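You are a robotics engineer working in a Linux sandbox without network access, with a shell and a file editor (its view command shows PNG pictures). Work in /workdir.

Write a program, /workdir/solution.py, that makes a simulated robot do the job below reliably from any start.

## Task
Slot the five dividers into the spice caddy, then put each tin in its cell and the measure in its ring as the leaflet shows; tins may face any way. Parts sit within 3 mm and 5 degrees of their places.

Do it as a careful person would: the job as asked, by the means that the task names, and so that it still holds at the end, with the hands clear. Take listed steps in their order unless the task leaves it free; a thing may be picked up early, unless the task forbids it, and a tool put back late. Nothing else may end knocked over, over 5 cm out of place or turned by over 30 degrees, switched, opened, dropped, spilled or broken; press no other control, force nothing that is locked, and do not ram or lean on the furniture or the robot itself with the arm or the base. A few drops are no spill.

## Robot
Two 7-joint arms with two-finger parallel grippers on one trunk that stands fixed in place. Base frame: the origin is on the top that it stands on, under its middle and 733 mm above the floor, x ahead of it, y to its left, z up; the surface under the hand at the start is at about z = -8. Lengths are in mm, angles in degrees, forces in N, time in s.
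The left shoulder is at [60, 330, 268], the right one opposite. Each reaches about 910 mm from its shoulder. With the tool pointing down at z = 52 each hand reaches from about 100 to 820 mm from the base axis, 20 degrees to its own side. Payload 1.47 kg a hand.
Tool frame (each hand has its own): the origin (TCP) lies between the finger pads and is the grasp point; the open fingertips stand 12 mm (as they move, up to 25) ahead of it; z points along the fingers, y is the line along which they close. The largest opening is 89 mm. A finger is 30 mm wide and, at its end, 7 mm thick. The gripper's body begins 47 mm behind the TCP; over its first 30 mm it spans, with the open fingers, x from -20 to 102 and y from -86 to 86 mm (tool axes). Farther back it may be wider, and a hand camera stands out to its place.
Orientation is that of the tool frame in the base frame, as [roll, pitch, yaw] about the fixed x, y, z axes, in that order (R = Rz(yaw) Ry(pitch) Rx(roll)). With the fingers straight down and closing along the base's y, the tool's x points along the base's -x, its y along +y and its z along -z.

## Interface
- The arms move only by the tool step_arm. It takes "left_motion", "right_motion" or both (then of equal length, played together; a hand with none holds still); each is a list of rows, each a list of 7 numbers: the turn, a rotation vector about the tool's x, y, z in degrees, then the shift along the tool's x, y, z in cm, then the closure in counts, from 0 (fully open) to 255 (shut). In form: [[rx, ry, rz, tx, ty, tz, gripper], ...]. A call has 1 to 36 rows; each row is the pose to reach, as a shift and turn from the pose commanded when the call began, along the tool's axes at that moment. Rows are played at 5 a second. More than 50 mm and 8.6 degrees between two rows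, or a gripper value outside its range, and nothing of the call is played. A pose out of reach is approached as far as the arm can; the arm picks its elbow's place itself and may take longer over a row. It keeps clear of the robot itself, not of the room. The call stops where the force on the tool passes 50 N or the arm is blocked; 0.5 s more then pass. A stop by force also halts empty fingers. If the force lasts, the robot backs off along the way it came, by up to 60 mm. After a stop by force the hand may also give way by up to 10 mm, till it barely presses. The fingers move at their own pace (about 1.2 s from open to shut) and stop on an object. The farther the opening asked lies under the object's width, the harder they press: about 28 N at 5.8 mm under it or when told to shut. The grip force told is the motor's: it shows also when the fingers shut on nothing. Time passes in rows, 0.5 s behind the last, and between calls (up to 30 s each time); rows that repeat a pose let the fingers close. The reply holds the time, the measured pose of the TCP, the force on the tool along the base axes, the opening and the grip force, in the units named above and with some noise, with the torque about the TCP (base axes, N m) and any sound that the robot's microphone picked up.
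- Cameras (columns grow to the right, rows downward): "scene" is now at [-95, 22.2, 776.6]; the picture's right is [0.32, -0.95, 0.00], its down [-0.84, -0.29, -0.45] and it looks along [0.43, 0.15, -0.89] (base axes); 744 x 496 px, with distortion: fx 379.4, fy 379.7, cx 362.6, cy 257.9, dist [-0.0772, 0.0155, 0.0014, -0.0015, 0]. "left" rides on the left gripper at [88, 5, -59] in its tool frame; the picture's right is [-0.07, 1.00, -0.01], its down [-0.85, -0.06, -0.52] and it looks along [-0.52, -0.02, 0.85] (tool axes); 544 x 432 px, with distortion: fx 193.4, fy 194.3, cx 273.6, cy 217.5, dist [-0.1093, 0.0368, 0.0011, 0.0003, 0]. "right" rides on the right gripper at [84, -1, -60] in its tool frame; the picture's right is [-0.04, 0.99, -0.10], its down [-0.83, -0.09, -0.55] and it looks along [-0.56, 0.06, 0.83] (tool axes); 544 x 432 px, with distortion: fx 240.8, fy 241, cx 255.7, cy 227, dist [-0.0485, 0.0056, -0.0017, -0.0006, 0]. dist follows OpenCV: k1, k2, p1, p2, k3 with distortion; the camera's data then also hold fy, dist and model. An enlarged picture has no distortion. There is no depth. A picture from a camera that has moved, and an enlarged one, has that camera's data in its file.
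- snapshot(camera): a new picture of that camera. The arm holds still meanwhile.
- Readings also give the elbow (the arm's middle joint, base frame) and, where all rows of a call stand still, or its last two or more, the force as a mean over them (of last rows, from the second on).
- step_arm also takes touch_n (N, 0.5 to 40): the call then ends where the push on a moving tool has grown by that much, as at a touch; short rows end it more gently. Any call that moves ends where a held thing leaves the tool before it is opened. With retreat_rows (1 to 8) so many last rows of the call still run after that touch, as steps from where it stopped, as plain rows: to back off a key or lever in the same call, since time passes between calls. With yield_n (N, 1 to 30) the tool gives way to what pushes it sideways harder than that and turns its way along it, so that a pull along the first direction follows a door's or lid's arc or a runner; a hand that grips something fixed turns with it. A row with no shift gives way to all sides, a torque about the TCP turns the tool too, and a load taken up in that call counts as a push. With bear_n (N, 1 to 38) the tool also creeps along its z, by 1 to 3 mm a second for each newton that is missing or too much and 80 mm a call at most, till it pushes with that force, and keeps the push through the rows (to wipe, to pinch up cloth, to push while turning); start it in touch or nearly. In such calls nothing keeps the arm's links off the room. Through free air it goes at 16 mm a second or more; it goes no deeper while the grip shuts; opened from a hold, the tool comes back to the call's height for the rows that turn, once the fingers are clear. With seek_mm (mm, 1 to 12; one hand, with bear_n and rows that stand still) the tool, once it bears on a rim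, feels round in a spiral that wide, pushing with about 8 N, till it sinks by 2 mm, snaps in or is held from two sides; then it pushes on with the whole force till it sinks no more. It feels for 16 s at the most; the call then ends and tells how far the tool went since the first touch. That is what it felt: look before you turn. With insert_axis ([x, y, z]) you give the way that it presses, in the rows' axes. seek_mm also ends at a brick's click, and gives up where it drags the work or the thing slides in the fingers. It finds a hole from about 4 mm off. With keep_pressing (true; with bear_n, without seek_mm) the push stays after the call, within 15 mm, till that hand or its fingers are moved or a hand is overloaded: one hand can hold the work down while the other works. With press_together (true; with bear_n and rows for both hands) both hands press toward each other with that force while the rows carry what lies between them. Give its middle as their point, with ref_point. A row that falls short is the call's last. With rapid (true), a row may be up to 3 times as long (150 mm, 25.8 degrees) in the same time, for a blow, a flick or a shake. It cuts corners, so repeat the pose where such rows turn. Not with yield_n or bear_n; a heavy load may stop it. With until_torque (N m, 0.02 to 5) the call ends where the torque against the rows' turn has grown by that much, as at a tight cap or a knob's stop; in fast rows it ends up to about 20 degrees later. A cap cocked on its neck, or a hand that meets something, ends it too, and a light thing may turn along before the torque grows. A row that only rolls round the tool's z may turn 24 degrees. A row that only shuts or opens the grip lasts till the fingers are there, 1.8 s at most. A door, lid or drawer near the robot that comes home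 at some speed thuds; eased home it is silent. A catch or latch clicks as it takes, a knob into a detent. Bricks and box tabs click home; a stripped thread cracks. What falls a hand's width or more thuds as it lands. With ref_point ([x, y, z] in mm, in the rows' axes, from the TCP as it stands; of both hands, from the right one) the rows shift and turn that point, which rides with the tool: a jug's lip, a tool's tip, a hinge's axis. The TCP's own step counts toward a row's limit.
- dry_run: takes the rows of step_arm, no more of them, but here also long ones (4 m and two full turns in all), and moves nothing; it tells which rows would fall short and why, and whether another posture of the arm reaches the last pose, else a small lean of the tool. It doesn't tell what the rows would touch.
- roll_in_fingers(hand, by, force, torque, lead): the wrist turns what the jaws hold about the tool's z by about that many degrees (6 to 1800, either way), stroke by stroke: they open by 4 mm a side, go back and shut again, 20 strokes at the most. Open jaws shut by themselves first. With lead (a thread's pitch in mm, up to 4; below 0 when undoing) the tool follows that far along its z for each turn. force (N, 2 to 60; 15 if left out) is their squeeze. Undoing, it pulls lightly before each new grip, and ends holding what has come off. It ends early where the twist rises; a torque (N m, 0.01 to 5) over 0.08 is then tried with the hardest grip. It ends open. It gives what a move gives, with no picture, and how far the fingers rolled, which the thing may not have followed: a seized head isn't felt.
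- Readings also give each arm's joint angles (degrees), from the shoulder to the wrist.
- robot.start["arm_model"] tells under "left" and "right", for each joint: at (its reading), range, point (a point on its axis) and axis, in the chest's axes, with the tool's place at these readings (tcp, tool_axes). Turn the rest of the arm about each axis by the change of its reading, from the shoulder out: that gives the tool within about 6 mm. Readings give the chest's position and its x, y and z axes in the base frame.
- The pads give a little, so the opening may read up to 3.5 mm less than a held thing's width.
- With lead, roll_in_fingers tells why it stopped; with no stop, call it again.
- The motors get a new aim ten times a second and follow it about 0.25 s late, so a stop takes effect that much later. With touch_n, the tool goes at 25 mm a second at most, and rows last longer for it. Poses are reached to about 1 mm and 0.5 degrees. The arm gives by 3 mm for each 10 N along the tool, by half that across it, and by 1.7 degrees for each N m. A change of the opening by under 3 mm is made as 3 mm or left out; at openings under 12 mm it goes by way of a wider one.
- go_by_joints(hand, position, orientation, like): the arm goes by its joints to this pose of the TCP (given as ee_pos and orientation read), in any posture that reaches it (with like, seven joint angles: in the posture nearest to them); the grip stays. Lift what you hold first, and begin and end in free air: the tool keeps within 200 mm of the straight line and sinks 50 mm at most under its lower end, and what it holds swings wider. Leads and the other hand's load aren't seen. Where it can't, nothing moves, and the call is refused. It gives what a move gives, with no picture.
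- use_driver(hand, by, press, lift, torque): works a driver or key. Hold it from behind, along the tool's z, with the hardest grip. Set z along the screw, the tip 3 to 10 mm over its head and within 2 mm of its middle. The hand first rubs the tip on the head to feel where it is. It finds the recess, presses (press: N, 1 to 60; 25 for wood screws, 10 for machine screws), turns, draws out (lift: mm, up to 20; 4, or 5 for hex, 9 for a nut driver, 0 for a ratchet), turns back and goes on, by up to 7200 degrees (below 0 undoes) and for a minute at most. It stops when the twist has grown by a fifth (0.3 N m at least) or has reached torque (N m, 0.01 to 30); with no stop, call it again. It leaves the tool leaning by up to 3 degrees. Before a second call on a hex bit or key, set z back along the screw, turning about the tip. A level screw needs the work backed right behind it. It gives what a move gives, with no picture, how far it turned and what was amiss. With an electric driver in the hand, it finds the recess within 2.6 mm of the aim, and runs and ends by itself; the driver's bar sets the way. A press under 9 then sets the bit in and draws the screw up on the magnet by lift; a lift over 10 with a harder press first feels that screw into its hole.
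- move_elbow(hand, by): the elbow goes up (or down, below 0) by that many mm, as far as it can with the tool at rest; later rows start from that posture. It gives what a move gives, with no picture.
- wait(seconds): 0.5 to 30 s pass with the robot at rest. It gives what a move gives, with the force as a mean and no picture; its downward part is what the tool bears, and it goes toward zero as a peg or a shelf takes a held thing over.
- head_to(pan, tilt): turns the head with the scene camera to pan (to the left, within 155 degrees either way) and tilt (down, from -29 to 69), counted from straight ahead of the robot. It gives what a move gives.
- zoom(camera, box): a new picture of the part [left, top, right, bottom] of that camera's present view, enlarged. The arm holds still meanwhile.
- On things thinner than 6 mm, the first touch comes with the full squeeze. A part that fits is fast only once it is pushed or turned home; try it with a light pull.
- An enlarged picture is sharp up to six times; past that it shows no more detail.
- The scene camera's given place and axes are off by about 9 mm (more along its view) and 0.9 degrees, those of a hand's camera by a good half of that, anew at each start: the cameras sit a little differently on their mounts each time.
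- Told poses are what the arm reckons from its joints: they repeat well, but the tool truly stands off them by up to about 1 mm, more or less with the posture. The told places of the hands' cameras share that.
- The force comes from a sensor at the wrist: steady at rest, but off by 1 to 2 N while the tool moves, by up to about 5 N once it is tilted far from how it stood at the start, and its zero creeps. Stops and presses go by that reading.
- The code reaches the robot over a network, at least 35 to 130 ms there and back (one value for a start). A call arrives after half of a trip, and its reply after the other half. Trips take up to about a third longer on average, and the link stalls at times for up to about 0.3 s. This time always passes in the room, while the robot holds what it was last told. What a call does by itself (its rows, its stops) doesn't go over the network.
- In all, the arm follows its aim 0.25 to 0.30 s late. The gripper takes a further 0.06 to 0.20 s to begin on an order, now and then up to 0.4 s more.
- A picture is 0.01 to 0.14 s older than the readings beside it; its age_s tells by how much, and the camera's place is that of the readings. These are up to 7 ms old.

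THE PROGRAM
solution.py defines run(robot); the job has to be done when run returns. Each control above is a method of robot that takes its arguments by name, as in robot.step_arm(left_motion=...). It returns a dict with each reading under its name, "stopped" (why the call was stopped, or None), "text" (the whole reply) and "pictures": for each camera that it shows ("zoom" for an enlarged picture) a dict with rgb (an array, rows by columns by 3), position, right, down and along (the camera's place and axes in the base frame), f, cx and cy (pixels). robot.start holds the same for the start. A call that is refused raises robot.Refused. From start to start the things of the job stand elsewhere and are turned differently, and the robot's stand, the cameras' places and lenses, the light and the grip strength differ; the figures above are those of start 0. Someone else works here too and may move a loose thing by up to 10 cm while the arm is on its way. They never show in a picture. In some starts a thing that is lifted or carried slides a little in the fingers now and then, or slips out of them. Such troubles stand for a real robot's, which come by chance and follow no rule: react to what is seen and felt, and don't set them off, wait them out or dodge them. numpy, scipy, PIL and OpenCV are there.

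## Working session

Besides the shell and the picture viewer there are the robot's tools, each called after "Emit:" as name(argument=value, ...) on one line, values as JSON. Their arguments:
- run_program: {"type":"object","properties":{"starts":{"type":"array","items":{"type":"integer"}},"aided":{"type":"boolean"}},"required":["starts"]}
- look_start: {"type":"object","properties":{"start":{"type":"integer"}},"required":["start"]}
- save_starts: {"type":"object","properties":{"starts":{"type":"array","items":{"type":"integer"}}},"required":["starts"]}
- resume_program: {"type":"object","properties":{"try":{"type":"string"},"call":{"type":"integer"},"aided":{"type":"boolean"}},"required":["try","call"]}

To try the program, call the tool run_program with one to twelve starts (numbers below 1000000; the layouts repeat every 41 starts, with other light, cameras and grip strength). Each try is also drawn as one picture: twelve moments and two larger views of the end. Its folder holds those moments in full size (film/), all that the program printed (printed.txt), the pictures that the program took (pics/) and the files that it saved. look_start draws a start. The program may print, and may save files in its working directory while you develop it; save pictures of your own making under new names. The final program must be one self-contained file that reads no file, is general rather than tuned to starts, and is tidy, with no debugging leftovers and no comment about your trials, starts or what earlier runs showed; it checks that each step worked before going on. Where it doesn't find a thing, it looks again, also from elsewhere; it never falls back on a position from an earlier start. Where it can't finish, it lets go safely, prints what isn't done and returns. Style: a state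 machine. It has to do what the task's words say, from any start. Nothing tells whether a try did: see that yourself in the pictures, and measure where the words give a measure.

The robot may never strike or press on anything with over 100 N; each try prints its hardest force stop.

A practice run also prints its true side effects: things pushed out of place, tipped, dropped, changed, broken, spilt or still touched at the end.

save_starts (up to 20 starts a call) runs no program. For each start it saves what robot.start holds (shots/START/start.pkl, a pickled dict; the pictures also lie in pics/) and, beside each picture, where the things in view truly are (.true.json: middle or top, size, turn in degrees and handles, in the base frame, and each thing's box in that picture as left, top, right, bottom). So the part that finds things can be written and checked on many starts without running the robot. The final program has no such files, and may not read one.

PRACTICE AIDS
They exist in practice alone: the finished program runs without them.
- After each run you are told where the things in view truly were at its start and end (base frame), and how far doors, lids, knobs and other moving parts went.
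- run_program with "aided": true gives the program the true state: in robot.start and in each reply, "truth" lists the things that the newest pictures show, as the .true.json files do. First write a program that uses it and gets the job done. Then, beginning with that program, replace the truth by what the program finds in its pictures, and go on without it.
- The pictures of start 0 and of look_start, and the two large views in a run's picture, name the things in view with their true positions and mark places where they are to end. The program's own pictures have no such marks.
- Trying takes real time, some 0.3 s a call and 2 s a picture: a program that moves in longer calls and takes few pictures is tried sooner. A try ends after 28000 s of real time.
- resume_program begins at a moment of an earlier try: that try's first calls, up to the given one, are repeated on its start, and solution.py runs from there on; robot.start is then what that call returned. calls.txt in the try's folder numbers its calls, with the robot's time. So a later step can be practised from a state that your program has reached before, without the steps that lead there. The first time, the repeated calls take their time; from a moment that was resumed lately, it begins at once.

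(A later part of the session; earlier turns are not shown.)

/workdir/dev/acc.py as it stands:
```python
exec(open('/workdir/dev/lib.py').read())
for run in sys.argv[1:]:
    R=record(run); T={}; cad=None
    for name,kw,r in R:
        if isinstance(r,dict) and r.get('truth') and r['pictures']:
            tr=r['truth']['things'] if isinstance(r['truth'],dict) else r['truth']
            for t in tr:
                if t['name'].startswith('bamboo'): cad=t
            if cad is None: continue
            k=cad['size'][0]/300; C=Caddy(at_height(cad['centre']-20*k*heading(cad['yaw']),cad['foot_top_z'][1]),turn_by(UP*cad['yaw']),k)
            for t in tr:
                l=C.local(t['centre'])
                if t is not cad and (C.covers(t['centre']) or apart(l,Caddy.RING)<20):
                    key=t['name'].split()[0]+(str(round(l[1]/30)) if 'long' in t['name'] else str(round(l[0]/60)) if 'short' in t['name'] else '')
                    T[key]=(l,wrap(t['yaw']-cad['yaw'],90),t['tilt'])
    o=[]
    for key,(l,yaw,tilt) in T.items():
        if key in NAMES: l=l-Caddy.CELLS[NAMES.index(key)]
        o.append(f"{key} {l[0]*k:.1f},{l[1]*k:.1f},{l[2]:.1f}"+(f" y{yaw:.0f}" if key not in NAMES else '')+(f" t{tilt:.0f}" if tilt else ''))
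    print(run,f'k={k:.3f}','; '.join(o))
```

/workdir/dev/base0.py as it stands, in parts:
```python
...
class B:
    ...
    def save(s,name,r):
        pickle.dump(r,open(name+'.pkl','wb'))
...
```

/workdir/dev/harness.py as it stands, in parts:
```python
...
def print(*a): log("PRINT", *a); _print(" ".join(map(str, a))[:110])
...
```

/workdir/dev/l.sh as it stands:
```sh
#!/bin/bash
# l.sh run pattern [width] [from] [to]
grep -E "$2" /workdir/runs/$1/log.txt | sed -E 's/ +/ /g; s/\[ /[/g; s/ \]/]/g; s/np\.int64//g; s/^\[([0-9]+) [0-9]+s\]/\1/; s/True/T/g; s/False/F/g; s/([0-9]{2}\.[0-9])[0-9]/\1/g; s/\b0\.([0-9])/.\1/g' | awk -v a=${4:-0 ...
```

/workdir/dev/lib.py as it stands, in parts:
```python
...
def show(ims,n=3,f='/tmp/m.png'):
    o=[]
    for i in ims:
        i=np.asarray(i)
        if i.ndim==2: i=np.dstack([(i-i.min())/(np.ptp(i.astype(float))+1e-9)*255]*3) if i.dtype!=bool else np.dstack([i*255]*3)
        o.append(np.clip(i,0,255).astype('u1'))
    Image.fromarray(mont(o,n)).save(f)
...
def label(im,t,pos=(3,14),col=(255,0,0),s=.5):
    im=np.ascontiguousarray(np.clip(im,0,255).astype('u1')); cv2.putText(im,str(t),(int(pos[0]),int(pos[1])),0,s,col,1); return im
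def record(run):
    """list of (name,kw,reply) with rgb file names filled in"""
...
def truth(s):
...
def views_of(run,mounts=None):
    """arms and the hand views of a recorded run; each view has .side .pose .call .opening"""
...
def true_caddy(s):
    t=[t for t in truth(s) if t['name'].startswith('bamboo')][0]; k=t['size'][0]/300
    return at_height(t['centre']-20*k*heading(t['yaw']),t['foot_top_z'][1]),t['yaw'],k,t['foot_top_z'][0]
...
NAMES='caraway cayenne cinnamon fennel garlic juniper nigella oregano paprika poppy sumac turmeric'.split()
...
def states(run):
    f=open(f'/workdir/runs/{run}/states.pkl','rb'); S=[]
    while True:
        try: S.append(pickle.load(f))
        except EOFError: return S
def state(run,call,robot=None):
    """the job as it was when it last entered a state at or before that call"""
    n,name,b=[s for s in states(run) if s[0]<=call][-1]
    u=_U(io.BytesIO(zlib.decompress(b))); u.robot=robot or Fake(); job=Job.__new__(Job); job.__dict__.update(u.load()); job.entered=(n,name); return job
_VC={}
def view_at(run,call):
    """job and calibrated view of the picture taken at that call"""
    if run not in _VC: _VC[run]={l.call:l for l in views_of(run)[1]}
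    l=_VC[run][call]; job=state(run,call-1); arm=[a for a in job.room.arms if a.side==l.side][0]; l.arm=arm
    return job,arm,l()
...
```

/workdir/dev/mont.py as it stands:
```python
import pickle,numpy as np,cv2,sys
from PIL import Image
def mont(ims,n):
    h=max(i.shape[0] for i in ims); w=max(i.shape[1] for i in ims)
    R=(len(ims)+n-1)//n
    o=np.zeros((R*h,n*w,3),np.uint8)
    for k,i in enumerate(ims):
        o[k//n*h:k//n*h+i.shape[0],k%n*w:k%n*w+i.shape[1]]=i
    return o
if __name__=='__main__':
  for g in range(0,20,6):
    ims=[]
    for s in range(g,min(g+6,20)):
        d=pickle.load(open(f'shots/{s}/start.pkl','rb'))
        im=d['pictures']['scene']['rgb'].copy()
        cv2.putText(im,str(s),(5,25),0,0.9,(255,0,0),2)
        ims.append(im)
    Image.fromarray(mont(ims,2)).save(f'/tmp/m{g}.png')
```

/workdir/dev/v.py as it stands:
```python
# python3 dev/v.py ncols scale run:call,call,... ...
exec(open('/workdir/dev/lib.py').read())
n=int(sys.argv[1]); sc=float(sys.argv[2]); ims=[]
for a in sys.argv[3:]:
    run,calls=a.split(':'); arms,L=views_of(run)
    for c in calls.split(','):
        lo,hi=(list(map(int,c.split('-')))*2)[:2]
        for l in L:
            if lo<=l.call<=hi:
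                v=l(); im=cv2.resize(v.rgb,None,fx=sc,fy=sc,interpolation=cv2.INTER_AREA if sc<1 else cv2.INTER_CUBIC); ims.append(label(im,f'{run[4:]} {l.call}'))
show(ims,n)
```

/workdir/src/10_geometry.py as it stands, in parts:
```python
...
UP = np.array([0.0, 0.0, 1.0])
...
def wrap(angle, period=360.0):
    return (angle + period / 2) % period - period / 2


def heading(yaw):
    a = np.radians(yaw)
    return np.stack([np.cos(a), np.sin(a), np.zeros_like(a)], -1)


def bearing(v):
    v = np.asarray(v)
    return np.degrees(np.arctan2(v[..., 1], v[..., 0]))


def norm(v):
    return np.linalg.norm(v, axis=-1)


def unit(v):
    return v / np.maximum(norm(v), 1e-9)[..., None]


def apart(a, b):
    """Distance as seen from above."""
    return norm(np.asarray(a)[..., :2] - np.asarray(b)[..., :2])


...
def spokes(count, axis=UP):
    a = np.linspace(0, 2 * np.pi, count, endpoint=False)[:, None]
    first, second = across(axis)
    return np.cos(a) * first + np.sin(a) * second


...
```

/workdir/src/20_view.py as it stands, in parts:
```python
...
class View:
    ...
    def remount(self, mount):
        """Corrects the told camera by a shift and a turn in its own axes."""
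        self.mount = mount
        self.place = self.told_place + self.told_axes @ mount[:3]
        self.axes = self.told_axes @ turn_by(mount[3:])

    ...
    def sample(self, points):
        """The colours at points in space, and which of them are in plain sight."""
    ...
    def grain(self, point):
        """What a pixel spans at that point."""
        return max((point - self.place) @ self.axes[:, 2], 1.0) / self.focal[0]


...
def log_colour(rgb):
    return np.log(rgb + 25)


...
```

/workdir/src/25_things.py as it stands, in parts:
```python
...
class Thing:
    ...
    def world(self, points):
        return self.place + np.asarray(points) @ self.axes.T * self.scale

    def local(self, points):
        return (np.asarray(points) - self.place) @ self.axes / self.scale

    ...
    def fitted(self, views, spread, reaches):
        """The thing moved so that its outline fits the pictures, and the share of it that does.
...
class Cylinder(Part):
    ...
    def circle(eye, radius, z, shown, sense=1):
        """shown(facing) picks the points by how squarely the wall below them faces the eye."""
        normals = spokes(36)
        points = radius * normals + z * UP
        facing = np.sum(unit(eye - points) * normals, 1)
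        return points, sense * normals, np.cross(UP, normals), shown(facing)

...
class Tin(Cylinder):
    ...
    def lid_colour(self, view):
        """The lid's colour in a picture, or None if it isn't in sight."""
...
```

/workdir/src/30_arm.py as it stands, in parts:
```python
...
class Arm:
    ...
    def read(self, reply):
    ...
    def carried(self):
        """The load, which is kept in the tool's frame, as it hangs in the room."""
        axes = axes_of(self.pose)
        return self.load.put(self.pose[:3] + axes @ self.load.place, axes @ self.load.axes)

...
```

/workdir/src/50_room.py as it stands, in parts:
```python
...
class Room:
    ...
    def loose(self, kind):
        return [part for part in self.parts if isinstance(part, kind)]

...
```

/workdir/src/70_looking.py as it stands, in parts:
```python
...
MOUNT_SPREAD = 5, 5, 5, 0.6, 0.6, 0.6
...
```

View /tmp/m.png

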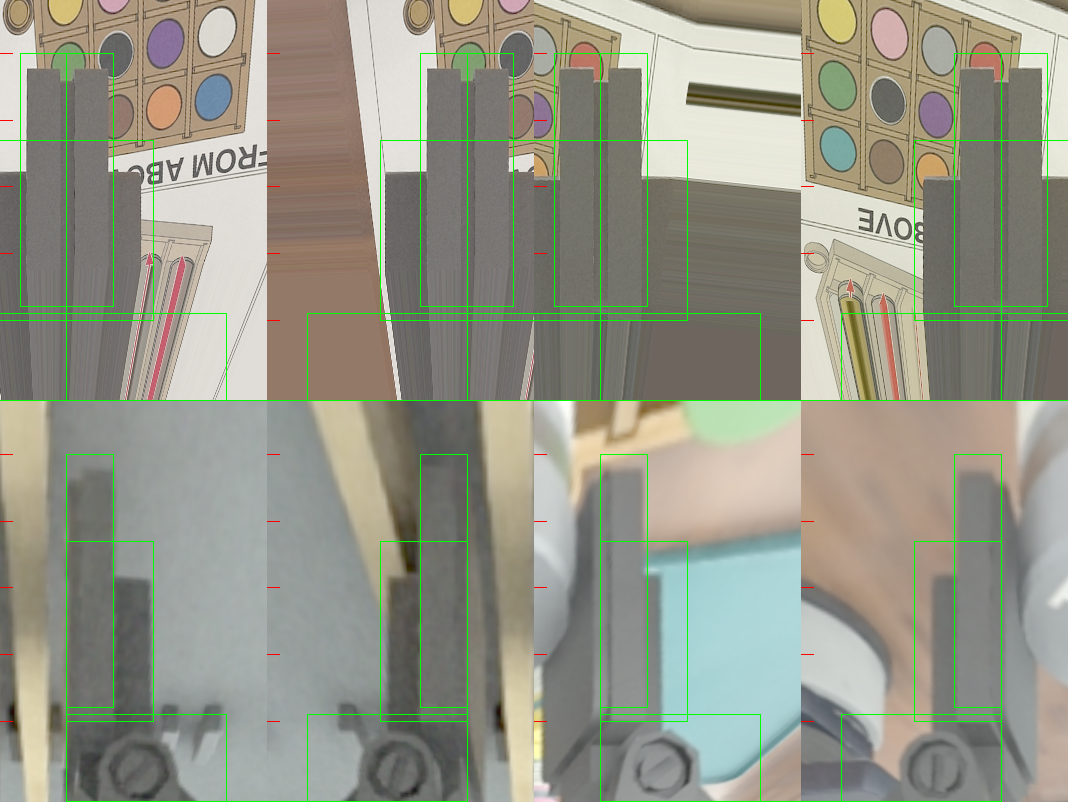

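```bash
cd /workdir && dev/l.sh 019_start12 "PLAN|stopped|close|grip" 260 90 | sed -E 's/stopped in row ([0-9]+).* as t/row \1/' | grep -v "row [0-9]* \[5"; cat > /tmp/a.py <<'E'
exec(open('/workdir/dev/lib.py').read())
R=[x for x in record('019_start12') if isinstance(x[2],dict)]
print(R[201][2]['text'][:700])
E
python3 /tmp/a.py
```

```text
96 PLAN long divider 2 right 2.89 T [645.1 -449.3 -137.4 11.5 .07 0.] [587.6 -32.4 -131.4 97.5 0. -0.]
100 close [-.15 -.2 -.8] .58 1.0 None 
103 grip 6.0 6.23 [-.07 .34 .39 -0. .12 -0.] [.2 -.4 -.3]
130 PLAN long divider 1 right 2.62 T [651.3 -416.0 -137.3 10.3 .02 0.] [524.9 -40.8 -132.2 97.6 0. -0.]
134 close [.54 -.27 -.99] .52 1.0 None 
137 grip 6.0 6.23 [.09 -.21 .2 -.13 -.02 -.1] [-.1 -.7 1.2]
161 PLAN short divider 3 right .82 T [578.4 -274.8 -138.3 2.84 .36 0.] [551.7 -5.98 -132.2 7.66 0. -0.]
165 close [-.32 -.73 .41] .5 1.0 None 
168 grip 6.3 6.23 [.23 .4 -.34 .13 -.2 -0.] [-.8 .6 .7]
195 PLAN short divider 2 right 7.05 T [613.1 -375.6 -130.3 10.3 .08 0.] [559.9 -67.7 -125.2 7.67 0. -0.]
199 close [-.5 -.48 -.56] .39 1.0 None 
201 stopped right row 8 [612.4 -375.8 -128.9 10.4 .5 -0.] [-.2 0. .6]
216 PLAN short divider 2 right 6.96 T [613.3 -376.0 -129.8 10.2 -0. -0.] [560.0 -67.5 -125.1 7.65 0. -0.]
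220 close [-.43 .16 -1.22] .38 1.0 None 
222 stopped right row 8 [613.7 -376.2 -129.2 10.2 .4 .1] [-1.2 .4 1.3]
237 PLAN short divider 2 right 7.8 T [622.1 -352.5 -130.5 10.7 .07 -0.] [560.4 -67.4 -125.1 7.67 0. -0.]
241 close [-.64 -.18 -.39] .33 1.0 None 
243 stopped right row 8 [622.2 -353.2 -129.2 11. .1 0.] [-.7 .3 .8]
258 PLAN short divider 2 right 7.23 T [622.2 -352.5 -130.3 10.8 -.08 0.] [560.2 -67.4 -125.2 7.66 0. -0.]
262 close [-.88 -.02 -.95] .3 1.0 None 
264 stopped right row 8 [622.2 -352.9 -129.2 10.9 .1 0.] [-.6 -.2 1.2]
279 PLAN short divider 2 right 7.6 T [613.6 -375.8 -129.0 10.3 -.02 -0.] [560.1 -67.3 -125.1 7.65 0. -0.]
283 close [-.3 -.48 -1.63] .48 1.0 None 
285 stopped right row 8 [613.6 -376.6 -129.3 10.4 .3 .2] [-.7 .2 1.4]
t: 310.7
left_ee_pos: [328.5, 598.6, 379.9]
left_orientation: [179.9, -10.0, 44.9]
left_wrist_force: [0.4, 1.0, 0.0]
left_moment: [-0.14, 0.05, 0.01]
left_grip_width: 88.8
left_finger_force: 0.1
left_joint angles: [-45.9, -26.7, 0.7, 120.2, 0.5, 76.5, -0.5]
left_elbow: [1.9, 269.0, 552.8]
right_ee_pos: [612.4, -375.8, -128.9]
right_orientation: [180.0, -0.5, 10.4]
right_wrist_force: [0.0, -0.5, -0.2]
right_moment: [0.08, -0.01, 0.0]
right_grip_width: 12.9
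right_finger_force: 0.0
right_joint angles: [-5.3, 53.7, 0.5, 102.5, -0.7, 23.3, -14.7]
right_elbow: [326.1, -354.0, 398.9]
right joints allow a turn about the tool's z of: [230.0, -200.0]
chest position: [0.1, -0.1, 268.1]
chest axes: [[1.
```

```bash
cd /workdir && dev/l.sh 019_start37 "PLAN|in hand|caddy \[|dip|slide|work|down|pressed|TROUBLE|calibrated|floor" 130 0 335
```

```text
4 find_work
23 caddy [665.3 -90.5 -147.2] 10.4 1.04 .77
43 floor [669. -87.9 -148.9 21.5 -.1 -0.] -.16 [-.1 -.2 .2]
44 calibrated right 5 [669.0 -88.3 -144.1] -168.9 103.5 1.0 [-2.73 3.23 -.14 -.22 .3 -.22]
65 floor [625.8 -60.2 -151.1 -34.5 -.2 .1] -.23 [-1.2 .7 2.4]
66 calibrated left 5 [666.9 -88.7 -146.3] -170.3 103.3 1.0 [-4.29 -5.62 -2.03 -.22 -.37 .78]
116 PLAN long divider 2 right 2.31 T [716.6 -562.4 -144.8 7.71 .11 -0.] [692.3 -52.9 -138.7 9.64 0. -0.]
128 in hand [.25 -0. 0.] [0. 0. 0.] 2.0 6.0 [-.5 0. -.3]
131 caddy [-2.44 .25 2.39] 1.29 1.0 ((32), (73))
134 dip T [.4 .5 -.2] [-.03 -.03 .05]
135 slide .5 T [-.3 1.2 .1] [-.03 -.01 .1]
136 slide 2 T [-1.3 1.8 .2] [-.01 -.07 .17]
137 set_down
137 work .0 F 27.7 [-.7 .4 .1] [-.04 -.08 .05]
138 work 1.8 F 26.7 [-3.4 1.4 -1.] [.01 -.08 .1]
140 work 3.6 F 25.9 [-.7 -.7 -.6] [.07 -.01 -.09]
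141 work 5.4 F 25.5 [-.2 .1 -.2] [.01 .03 -0.]
141 TROUBLE the long divider did not go down into its place
146 caddy [-4.22 -1.6 .65] -.08 1.0 ((38), (78))
153 PLAN long divider 2 right 2.31 T [715.2 -561.2 -143.6 7.6 .21 0.] [698.0 -49.8 -135.5 10.8 0. -0.]
163 in hand [-.25 0. 0.] [0. 0. 0.] 1.97 6.4 [-.1 .2 -.1]
166 caddy [-.18 .84 -.74] -.08 1.0 ((32), (74))
169 dip T [-.2 .8 -.1] [-.06 .08 .09]
170 slide .5 T [.6 1. .6] [-.08 -.04 .11]
171 slide 2 T [-.2 1.3 -.3] [-.1 -.02 .15]
172 slide 3.5 T [-.1 -.1 0.] [-.07 .01 .02]
173 slide 5 T [-.2 -.2 -.2] [-.08 .02 .02]
173 TROUBLE the long divider did not find its slot
178 caddy [.19 -.8 .63] .11 1.0 ((38), (77))
185 PLAN long divider 2 right 2.31 T [715.2 -561.1 -142.9 7.84 .25 -0.] [698.0 -49.8 -135.6 10.8 0. -0.]
195 in hand [-.5 0. 0.] [0. 0. 0.] 1.99 6.4 [-.3 .4 -.5]
198 caddy [-.1 .6 -.56] -.14 1.0 ((31), (74))
201 dip T [-.5 1. -.6] [-.07 .06 .11]
202 slide .5 T [-.5 2.1 -.3] [-.08 0. .21]
203 slide 2 T [-.6 1. -1.] [-.11 .04 .15]
204 slide 3.5 T [.1 .3 .2] [-.12 .02 .1]
205 slide 5 T [-.6 .4 -.1] [-.12 .02 .1]
205 TROUBLE the long divider did not find its slot
210 caddy [.03 -.53 .73] .15 1.0 ((37), (77))
217 PLAN long divider 2 right 2.31 T [714.8 -560.9 -142.7 7.71 .27 -0.] [698.1 -49.9 -135.5 10.8 0. -0.]
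227 in hand [0. 0. 0.] [0. 0. 0.] 1.99 6.4 [-.1 -.2 -.2]
230 caddy [-.25 .45 -.73] -.1 1.0 ((31), (74))
233 dip T [.2 1.6 .8] [-.03 -.05 .15]
234 slide .5 T [-.5 2. 1.] [-.14 -.09 .24]
235 slide 2 T [-.7 1.2 .3] [-.05 .05 .1]
236 set_down
236 work .0 T 22.3 [-3.1 1.4 -.6] [-0. -.03 .13]
238 work .0 T 15.1 [-.8 .8 -.3] [.04 .03 .04]
239 work .0 T 6.67 [-.3 .6 .1] [.02 .04 .04]
240 work .0 T -.43 [-2.1 .9 -1.4] [.01 -.28 .02]
242 work .0 F -.53 [-1.4 .3 -1.5] [-0. -.1 .03]
242 down [.87 -.13 -.53 .02 -0. -.1]
247 pressed -.08 [-.7 0. 1.6]
249 PLAN long divider 1 right 2.33 T [710.1 -507.8 -140.9 18.5 -.12 0.] [710.1 -111.3 -136.2 10.7 0. -0.]
261 in hand [0. 0. 0.] [0. 0. 0.] 2.02 6.4 [.1 -.3 .2]
264 caddy [.4 .09 .24] .03 1.0 ((35), (74))
267 dip T [-.1 .7 .6] [-.1 0. .1]
268 slide .5 T [-.7 1.4 .1] [-.11 -.01 .16]
269 slide 2 T [-4.6 1.8 -1.3] [-.11 -0. .21]
270 set_down
270 work .0 T 22.8 [-4.2 1.1 -2.1] [-.09 .04 .16]
272 work 1.8 T 20.3 [-0. -.5 -.3] [-.08 0. -.01]
273 work .0 T 17.5 [-.2 -0. .1] [-.02 .03 0.]
274 work .0 T 9.82 [.1 -.3 -0.] [-.04 0. -0.]
275 work .0 T 1.82 [0. 0. -.1] [-0. .01 -.01]
276 work .0 F .12 [-2.3 -.3 -2.4] [-.07 .23 0.]
276 down [1.13 .25 .12 -.22 .1 -.1]
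281 pressed -.23 [-.2 .1 1.]
283 PLAN short divider 1 right 1.29 F [672.9 -385.1 -142.1 2.84 .1 0.] [673.4 -86.8 -136.0 100.8 0. -0.]
295 in hand [0. 0. 0.] [0. 0. 0.] 2.33 6.0 [-.3 .1 -.2]
298 caddy [-.27 -.13 -.47] .1 1.0 ((64), (63))
301 dip T [-.1 .3 .3] [-0. .01 .02]
302 slide .5 T [-1.1 .7 -.4] [-.02 .01 .08]
303 set_down
303 work .0 T 23.6 [-1.2 .6 0.] [.03 -.09 .04]
304 work .0 T 15.7 [-.4 .1 .1] [-.04 -.03 .03]
305 work .0 T 7.1 [.2 .1 -0.] [0. -.06 .02]
306 work .0 T .7 [-.4 .2 -1.7] [-.07 .14 .1]
307 work .0 F .7 [-.3 -.4 -1.4] [-.04 .1 -.01]
307 down [.56 .62 .7 -.02 0. .2]
312 pressed -.05 [-.1 .3 1.2]
314 PLAN short divider 1 left 11.3 T [660.1 -16.2 -135.7 100.9 -24. -0.] [721.0 -4.51 -135.7 100.9 -24. -0.]
327 in hand [-30. 0. -0.] [0. 0. 0.] .0 6.4 [-.4 -.3 -.4]
330 caddy [1.98 -1.16 -2.47] -1.52 .97 ((64), (37))
330 TROUBLE the short divider can't be set down as it is held
335 caddy [-.5 .48 .67] .16 1.0 ((52), (80))
```

```bash
cd /workdir && cat > /tmp/a.py <<'E'
exec(open('/workdir/dev/lib.py').read())
log=lambda *a:0
for run in sys.argv[1:]:
    arms,L=views_of(run); S=states(run); c0=[s[0] for s in S if s[1]=='find_work'][-1]; c1=[s[0] for s in S if s[1]=='calibrate'][-1]; c2=[s[0] for s in S if s[1]=='read_leaflet'][0]; c3=[s[0] for s in S if s[1]=='choose'][0]
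    job=state(run,c2); cad=job.room.caddy; o=[]
    for lo,hi in ((c1,c2),(c0,c2),(c0,c3)):
        y=[]
        for arm in job.room.arms:
            V=[l() for l in L if lo<l.call<=hi and l.side==arm.side]
            for v in V: v.remount(np.zeros(6))
            f,s=cad.fitted(V,[20,20,20,0,0,5,6,*MOUNT_SPREAD],(16,10,5,2.5,1.5)); y.append(wrap(f.yaw-true_caddy(int(run.split('start')[1]))[1]))
        o.append(np.array(y))
    print(run,*o,flush=True)
E
export OMP_NUM_THREADS=1 OPENBLAS_NUM_THREADS=1; (python3 /tmp/a.py 019_start{0,1,4,8,12} 017_start2 > /tmp/o1 & python3 /tmp/a.py 019_start{13,22,29,37} 017_start7 >/tmp/o2; wait; cat /tmp/o1 /tmp/o2); python3 dev/v.py 4 .7 019_start37:128,131,295,327 019_start13:55-63
```

```text
019_start0 [-0.33 -0.58] [-0.36 -0.48] [-0.4  -0.49]
019_start1 [-0.1  -0.07] [-0.   -0.01] [-0.04  0.01]
019_start4 [0.42 0.32] [0.37 0.38] [0.35 0.36]
019_start8 [0.32 0.12] [0.36 0.37] [0.35 0.36]
019_start12 [-0.42 -0.33] [-0.35 -0.3 ] [-0.33 -0.31]
017_start2 [-0.13 -0.15] [-0.11 -0.05] [-0.09 -0.02]
019_start13 [-0.33 -0.31] [-0.34 -0.21] [-0.29 -0.24]
019_start22 [0.07 0.17] [-0.08 -0.  ] [-0.29 -0.07]
019_start29 [-0.14  0.04] [-0.03 -0.  ] [-0. -0.]
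019_start37 [-0.37  1.02] [0.2  0.23] [0.49 0.47]
017_start7 [1.75 1.42] [1.62 1.58] [1.52 1.59]
```

View /tmp/m.png

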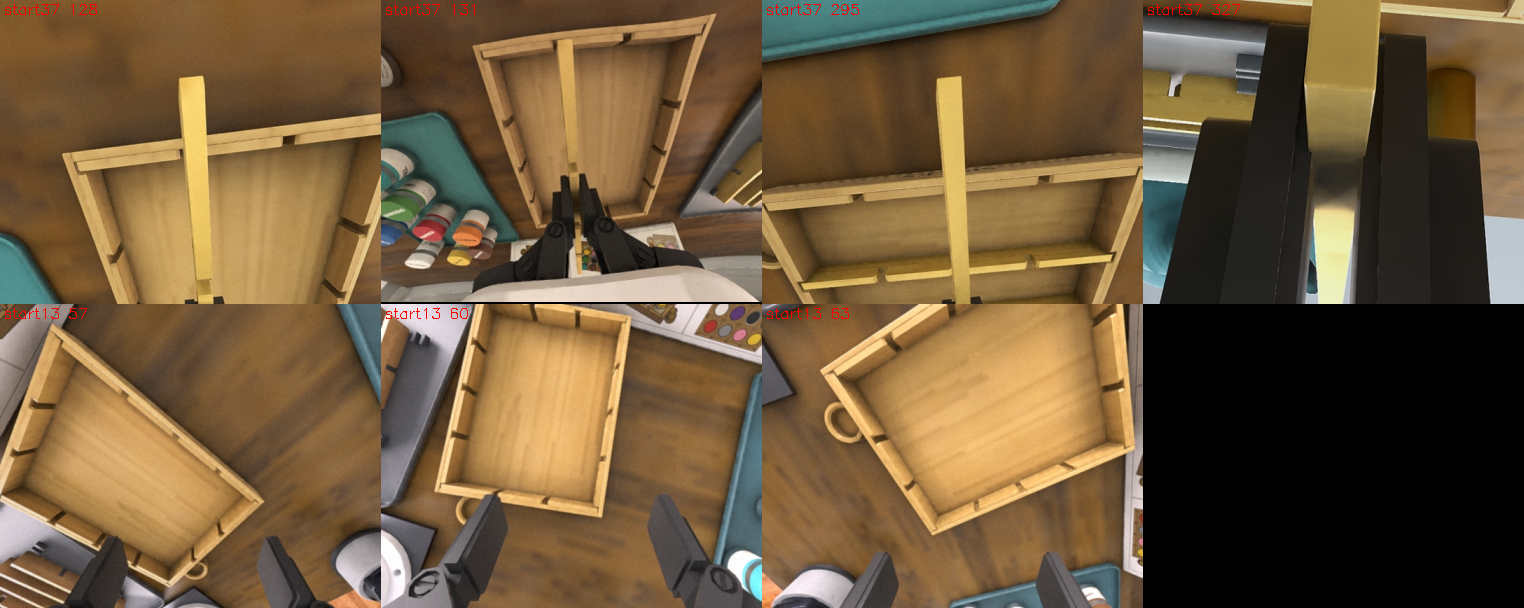

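```bash
cd /workdir && for s in 019_start{0,1,4,13,22} 017_start{2,7}; do dev/l.sh $s "colours" 220 | head -1; done; python3 dev/v.py 3 .9 019_start29:304-310,363-369; dev/l.sh 019_start29 "found|scanned" 100 300 311 | grep -v " .0 .* T$"; python3 dev/acc.py 019_start{0,1,4,13,22} | sed 's/,0.0;/;/g; s/,-0.0;/;/g'
```

```text
256 colours [.27 .29 .36] [.41 .13 .19 .22 .26 .1 .05 .17 .12 .15 .21 .1] [.42 .28 .33 .32 .26 .42 .49 .29 .47 .3 .42 .47]
255 colours [.32 .43 .52] [.11 .26 .38 .4 .21 .26 .02 .37 .3 .28 .43 .14] [.24 .38 .36 .33 .21 .31 .29 .31 .34 .32 .22 .49]
261 colours [.32 .34 .28] [.25 .09 .25 .24 .23 .23 .09 .35 .11 .11 .13 .07] [.41 .38 .39 .42 .46 .49 .35 .45 .39 .42 .33 .43]
343 colours [.2 .24 .33] [.07 .18 .11 .33 .1 .2 .12 .12 .08 .1 .07 .11] [.34 .31 .29 .48 .35 .32 .44 .39 .45 .33 .47 .34]
255 colours [.15 .24 .33] [.21 .12 .65 .28 .3 .08 .16 .24 .18 .43 .19 .12] [.24 .36 .59 .45 .3 .57 .51 .41 .5 .47 .42 .47]
257 colours [.16 .19 .26] [.08 .13 .22 .06 .25 .11 .22 .14 .09 .15 .08 .09] [.36 .24 .25 .28 .36 .27 .28 .41 .45 .37 .46 .3]
322 colours [.2 .31 .36] [.06 .15 .43 .2 .16 .29 .12 .15 .24 .21 .11 .09] [.36 .28 .5 .34 .26 .36 .54 .49 .39 .27 .49 .37]
310 found tin [532.6 388.4 -121.5] 17.9 .51 T
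310 found tin [649.3 710.5 -156.9] 89.0 .95 T
310 scanned [654.2 651.9 -179.3] 3 [0, 0, 11, 1]
019_start0 k=1.040 long-1 0.8,-31.7,-14.4 y0; long1 1.5,30.9,-14.4 y-1; short1 62.8,-1.5,-14.4 y0; short0 1.2,-0.4,-14.4 y0; short-1 -61.2,-0.6,-14.4 y0; fennel 3.2,-1.1; cinnamon 2.0,-0.6; cayenne 1.8,0.2; caraway 0.6,0.7; oregano 1.2,-0.6; nigella 1.0,0.1; juniper 1.0; garlic 0.8,0.7; poppy -0.0,0.7; paprika 0.0,0.5,0.0
019_start1 k=1.037 long-1 -0.0,-31.9,-14.5 y0; long1 0.4,31.2,-14.5 y0; short-1 -62.0,-0.6,-14.5 y0; short0 0.6,-0.2,-14.5 y0; short1 62.8,-1.0,-14.5 y0; fennel 1.2,0.1; caraway 0.4; cinnamon 0.3,0.5; cayenne 0.4,-0.9; oregano 0.8,-0.8; garlic -0.5,0.0; nigella 0.8,0.1; juniper 0.4,-0.4; paprika 0.5,-1.3; poppy 0.9,-0.8,0.0
019_start4 k=1.027 long1 1.3,30.9,-14.6 y0; long-1 1.2,-30.5,-14.6 y0; short1 63.0,0.7,-14.6 y0; short0 1.6,0.8,-14.6 y0; short-1 -60.8,0.6,-14.6 y0; fennel 2.0,0.1; cinnamon 1.2,-0.1; cayenne 1.4,0.0; caraway -0.6,0.5; oregano 1.9,0.3; nigella 0.4,-1.1; juniper 1.3,0.2; garlic 0.8,-0.9; poppy 1.5,-0.5; paprika -33.7,28.9,81.8 t20
019_start13 k=0.970 long1 0.8,29.3,-14.4 y0; long-1 0.7,-28.4,-14.4 y0; short-1 -58.4,1.2,-14.4 y0; short0 0.3,1.0,-14.4 y0; short1 58.0,1.0,-14.4 y0; caraway 0.7,1.1; cayenne 0.2,1.1; cinnamon -0.5,0.1; fennel 1.0,-0.3; garlic -0.3,1.8,0.0
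019_start22 k=1.010 long1 0.3,31.1,-13.9 y0; long-1 0.9,-29.6,-13.9 y0; short1 60.6,0.4,-13.9 y0; short0 1.1,0.7,-13.9 y0; short-1 -60.4,1.2,-13.9 y0; caraway 0.7,1.4; cayenne 0.6,0.9; cinnamon 0.6,1.5; fennel 1.6,0.9; garlic 0.2,1.4; juniper 1.0,-0.1; nigella 1.1,0.4; oregano 1.1,1.0; paprika 0.5,-0.6; poppy 75.1,-15.6,97.0 t5
```

View /tmp/m.png

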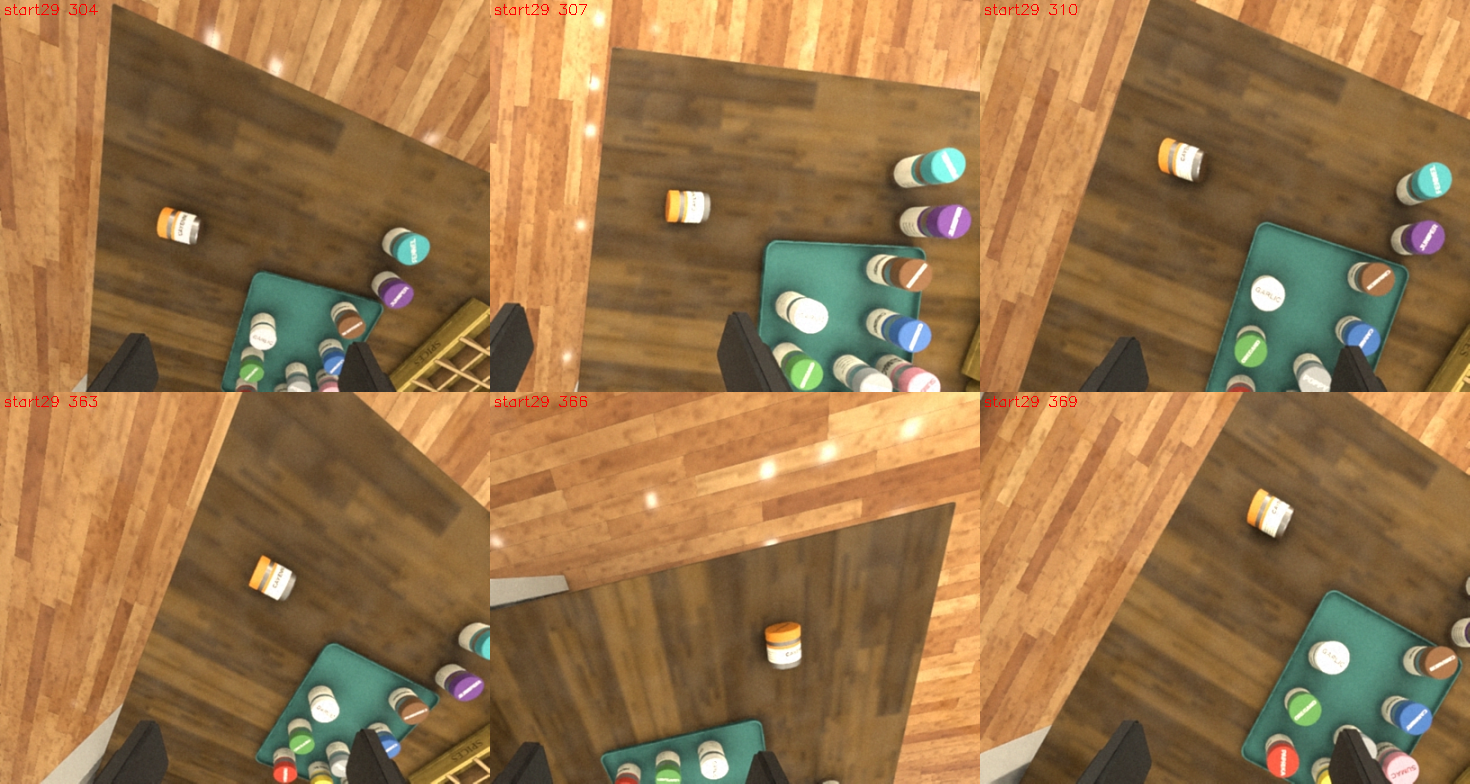

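```bash
cd /workdir && cat > dev/coldata.py <<'E'
exec(open('/workdir/dev/lib.py').read())
f='/workdir/dev/col.pkl'; D=pickle.load(open(f,'rb')) if os.path.exists(f) else {}
for run in sys.argv[1:]:
    S=states(run); s=int(run.split('start')[1])
    try: c0=[x[0] for x in S if x[1]=='search'][0]; c1=[x[0] for x in S if x[1]=='choose'][0]
    except IndexError: continue
    job=state(run,c1); room=job.room; L=views_of(run)[1]; _VC[run]={l.call:l for l in L}
    V=[view_at(run,l.call)[2] for l in L if c0<l.call<=c1]; T=[t for t in truth(s) if t['name'].endswith(' tin')]
    R=record(run); T=[t for n,kw,r in R[:c1] if isinstance(r,dict) and r.get('truth') for t in (r['truth']['things'] if isinstance(r['truth'],dict) else r['truth']) if t['name'].endswith(' tin')]+T
    tins={}
    for p in room.loose(Tin):
        cols=[c for c in (p.lid_colour(v) for v in V if apart(v.place,p.place)<420) if c is not None]
        t=[t for t in T if apart(t['centre'],p.middle)<8]; name=t[0]['name'].split()[0] if t else None
        tins[name or len(tins)]=np.array(cols)
    miss=[n for n in NAMES if n not in tins]; un=[k for k in tins if k not in NAMES]; P=np.array([x.colour for x in room.seats[5:17]])
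    ref=D['017_start2'][0] if '017_start2' in D else P
    if un:
        for i,j in zip(*linear_sum_assignment([[norm(unit(np.median(tins[k],0))-unit(ref[NAMES.index(m)])) for m in miss] for k in un])): tins[miss[j]]=tins.pop(un[i])
    D[run]=(P,[tins.get(n) for n in NAMES]); print(run,len(tins),miss); _VC.clear()
pickle.dump(D,open(f,'wb'))
rows=[]
for run,(P,C) in D.items():
    im=np.zeros((44,12*60+100,3))
    for i in range(12):
        im[:18,i*60:i*60+57]=P[i]
        if C[i] is not None:
            for k,c in enumerate(C[i][:3]): im[19:40,i*60+19*k:i*60+19*k+19]=c
    rows.append(label(im,run[9:],(725,25)))
show(rows,1+(len(rows)>20))
E
python3 dev/coldata.py 017_start2 017_start7 019_start{0,1,4,12,13,22,37}
```

```text
017_start2 12 ['sumac', 'turmeric']
017_start7 12 ['sumac', 'turmeric']
019_start0 12 ['sumac', 'turmeric']
019_start1 12 ['turmeric']
019_start4 12 ['sumac', 'turmeric']
019_start12 12 ['sumac', 'turmeric']
019_start13 12 ['sumac', 'turmeric']
019_start22 12 ['sumac', 'turmeric']
019_start37 12 ['sumac', 'turmeric']
```

View /tmp/m.png

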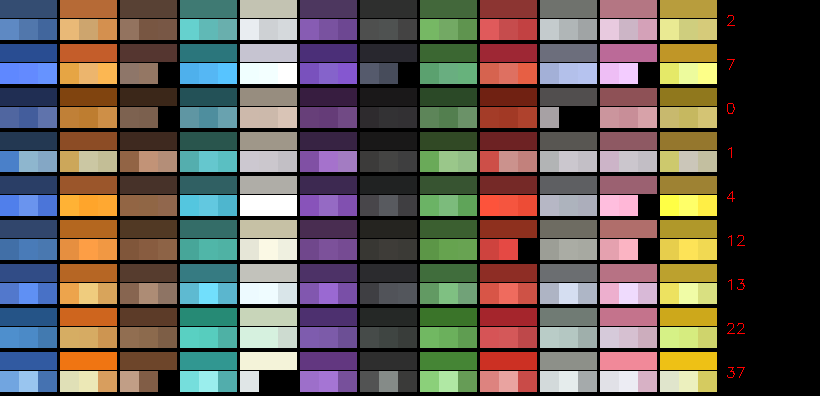

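```bash
cd /workdir && cat > /tmp/a.py <<'E'
exec(open('/workdir/dev/lib.py').read())
rows=[];ims=[]
for run in ('017_start7','019_start1','019_start4','019_start22'):
    S=states(run); R=[x for x in record(run) if isinstance(x[2],dict)]; im=np.zeros((84,12*100,3)); _VC.clear()
    for n,name,_ in S:
        if name=='grasp':
            job=state(run,n); p=job.transfer.part
            if not isinstance(p,Tin): continue
            v=view_at(run,n)[2]; i=job.room.seats.index(job.seat)-5; eye=p.local(v.place)
            def band(zs,r):
                P=np.array([(lambda c:c[0][c[3]])(p.circle(eye,r,-z,lambda f:f>0.6*f.max()))[:8] for z in zs]); return v.sample(p.world(P))[0].reshape(-1,3)/v.tint
            side=np.median(band((5,7,9),22.2),0); w=band((26,28,44,46),21.8); w=np.percentile(w,70,axis=0)
            x=slice(i*100,i*100+97); im[:20,x]=job.seat.colour; im[20:40,x]=p.lid_colour(v); im[40:60,x]=side; im[40:60,i*100+70:i*100+97]=w; im[60:80,x]=side/w*220
            if run=='019_start1': ims.append(cv2.resize(v.rgb[:,56:-56],(100,100),interpolation=cv2.INTER_AREA))
    rows.append(im)
_VC.clear(); a=view_at('019_start4',611)[2]; b=view_at('019_start4',613)[2]; t=state('019_start4',610).transfer.arm; t=view_at('019_start4',611)[1].carried(); print(t.lid_colour(a),t.lid_colour(b))
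Image.fromarray(np.clip(np.vstack(rows+[np.hstack(ims[:12])]),0,255).astype('u1')).save('/tmp/m.png')
E
python3 /tmp/a.py
```

```text
[113.67  44.8   34.87] [127.7   38.53  38.3 ]
```

View /tmp/m.png

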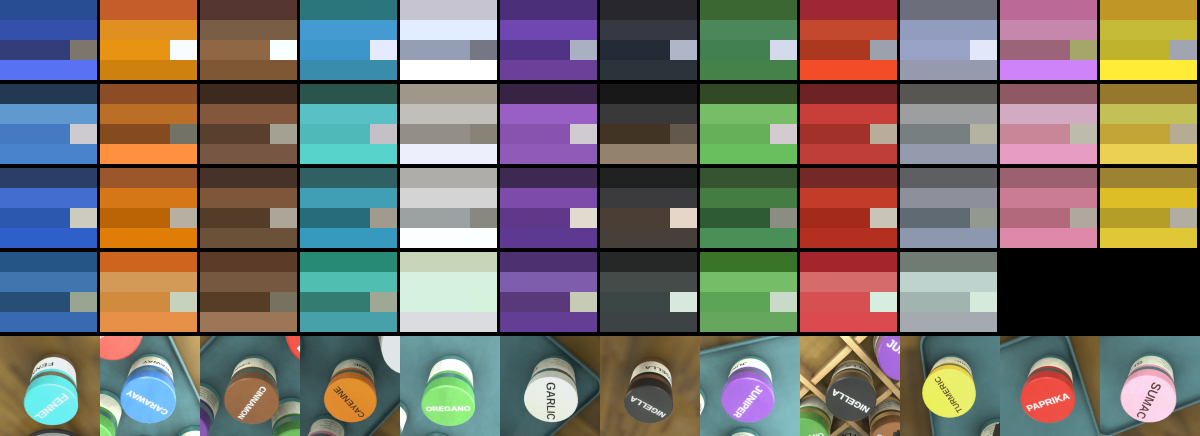

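```bash
cd /workdir && python3 - <<'E'
s=open('dev/coldata.py').read()
s=s.replace("cols=[c for c in (p.lid_colour(v) for v in V if apart(v.place,p.place)<420) if c is not None]",
"""cols=[]
        for v in V:
            c,seen=v.sample(p.world(np.r_[12*spokes(24),17*spokes(24)]))
            if apart(v.place,p.place)<420 and seen.mean()>.7:
                eye=p.local(v.place); a=bearing(eye)+np.linspace(-35,35,9); sd=np.median(v.sample(p.world(22.2*heading(a)-7.5*UP))[0],0)
                cols.append(np.r_[np.median(c[seen],0)/v.tint,sd/v.tint,13*norm(unit(eye)[:2])/v.grain(p.place)])""")
s=s.replace("unit(np.median(tins[k],0))","unit(np.median(tins[k],0)[:3])").replace("np.zeros((44,","np.zeros((64,").replace("im[19:40,i*60+19*k:i*60+19*k+19]=c","im[19:40,i*60+19*k:i*60+19*k+19]=c[:3]; im[40:41+int(min(c[6],6)*3),i*60+19*k:i*60+19*k+19]=c[3:6]")
open('dev/coldata.py','w').write(s)
E
rm dev/col.pkl; python3 dev/coldata.py 017_start2 017_start7 019_start{0,1,4,12,13,22,37} >/dev/null; cat > dev/coltest.py <<'E'
exec(open('/workdir/dev/lib.py').read())
D=pickle.load(open('/workdir/dev/col.pkl','rb'))
def side(c): w=c[:,6]**2; return (c[:,3:6]*w[:,None]).sum(0)/w.sum()
def dark(c): return c[np.argmin(c[:,:3].sum(1)),:3]
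stats={'med':lambda c:np.median(c[:,:3],0),'min':dark,'side':side,'both':lambda c:np.sqrt(dark(c)*side(c))}
def tr1(c): t=log_colour(c); t=t-t.mean(0); return t-.35*t.mean(-1,keepdims=True)
def mk(wl,p):
    def f(c):
        t=log_colour(c); t=t-t.mean(0); l=t.mean(-1,keepdims=True); ch=t-l; ch=ch/(norm(ch)[:,None]+.05)**p
        return np.c_[ch/np.sqrt(np.mean(norm(ch)**2)),wl*l/l.std()]
    return f
for tn,tr in (('old',tr1),('n.7,0',mk(.7,0)),('n.7,.5',mk(.7,.5)),('n1,.5',mk(1,.5))):
  for sn,st in stats.items():
    o=[]
    for run,(P,C) in D.items():
        A,B=tr(np.array([st(c) for c in C])),tr(P); d=norm(A[:,None]-B)**2; g=np.diag(d)
        m=(d+d.T-g[:,None]-g)/(2*norm(B[:,None]-B)**2+1e-9)+9*np.eye(12); i,j=np.unravel_index(np.argmin(m),m.shape)
        o.append(f"{m.min():.2f}{NAMES[i][:3]}/{NAMES[j][:3]}:{(d.argmin(1)!=np.arange(12)).sum()}"+('' if (linear_sum_assignment(d)[1]==np.arange(12)).all() else '!!'))
    print(tn,sn,' '.join(sorted(o)[:9]).replace('0.','.'))
E
python3 dev/coltest.py
```

```text
old med .04tur/cay:4 .08pop/gar:5 .28gar/pop:1 .33pop/gar:2 .36gar/pop:0 .38cay/tur:0 .55gar/tur:0 .61gar/sum:0 .75gar/sum:0
old min .00gar/sum:2 .27gar/pop:0 .33cay/cin:1 .39gar/sum:0 .39gar/sum:2 .48cay/tur:0 .48gar/pop:0 .64gar/sum:0 .75gar/sum:0
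old side -.36cay/tur:1!! .10cay/tur:1 .23tur/cay:1 .32sum/gar:1 .36cay/tur:1 .41cin/nig:0 .46cay/tur:0 .54pop/sum:0 .59gar/sum:0
old both .24cay/tur:1 .28gar/sum:0 .31cay/tur:1 .36sum/gar:0 .43cay/tur:1 .47cay/sum:1 .59cay/tur:0 .61gar/sum:0 .76cay/tur:0
n.7,0 med .07tur/cay:3 .10gar/pop:3 .30gar/pop:0 .39gar/pop:0 .40gar/pop:0 .49cay/tur:0 .65gar/sum:0 .66gar/pop:0 .66gar/sum:0
n.7,0 min .00gar/sum:1 .28gar/pop:0 .43gar/pop:0 .50gar/pop:0 .51gar/pop:0 .52sum/cay:0 .59cay/tur:0 .64gar/sum:0 .67gar/sum:0
n.7,0 side -.10tur/cay:1!! .14tur/cay:1 .28cay/tur:1 .37gar/sum:1 .38cay/tur:0 .43nig/cin:0 .49cay/tur:0 .60sum/gar:0 .74pop/sum:0
n.7,0 both .30cay/tur:1 .30sum/gar:0 .38cay/tur:1 .40gar/sum:0 .59cay/tur:0 .61cay/tur:0 .64gar/sum:0 .67cay/sum:0 .69cay/tur:0
n.7,.5 med .10gar/pop:3 .13cay/tur:2 .33gar/pop:0 .39gar/pop:0 .39gar/pop:0 .66gar/pop:0 .67gar/pop:0 .69gar/pop:0 .70gar/sum:0
n.7,.5 min .00gar/sum:2 .31pop/gar:0 .43gar/pop:0 .49gar/pop:0 .51pop/gar:0 .60cay/sum:1 .67cin/pap:0 .69gar/sum:0 .74gar/pop:0
n.7,.5 side -.18cay/tur:1!! .21cay/tur:1 .34cay/tur:0 .44tur/cay:1 .56cin/nig:0 .57cay/tur:1 .67cay/tur:0 .70car/nig:0 .75fen/ore:0
n.7,.5 both .35sum/gar:0 .39cay/tur:1 .46gar/pop:0 .58cay/tur:0 .64cay/tur:0 .65gar/pop:0 .68cay/tur:0 .71cay/sum:0 .75gar/sum:0
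n1,.5 med .10pop/gar:3 .13cay/tur:3 .30gar/pop:0 .39gar/pop:0 .40gar/pop:0 .66gar/sum:0 .67gar/pop:0 .68gar/sum:0 .69gar/sum:0
n1,.5 min .00gar/sum:1 .28gar/pop:0 .43gar/pop:0 .50gar/pop:0 .51gar/pop:0 .54cay/sum:1 .60cin/pap:0 .67gar/sum:0 .70gar/sum:0
n1,.5 side -.62cay/tur:2!! .06cay/tur:1 .22cay/tur:1 .28cay/tur:1 .49cin/nig:0 .50jun/sum:2 .58cay/tur:0 .66car/nig:0 .71fen/ore:0
n1,.5 both .19cay/tur:1 .33gar/sum:0 .45gar/pop:0 .57cay/tur:0 .58cay/tur:0 .64gar/pop:0 .67cay/sum:0 .67gar/sum:0 .68pop/sum:0
```

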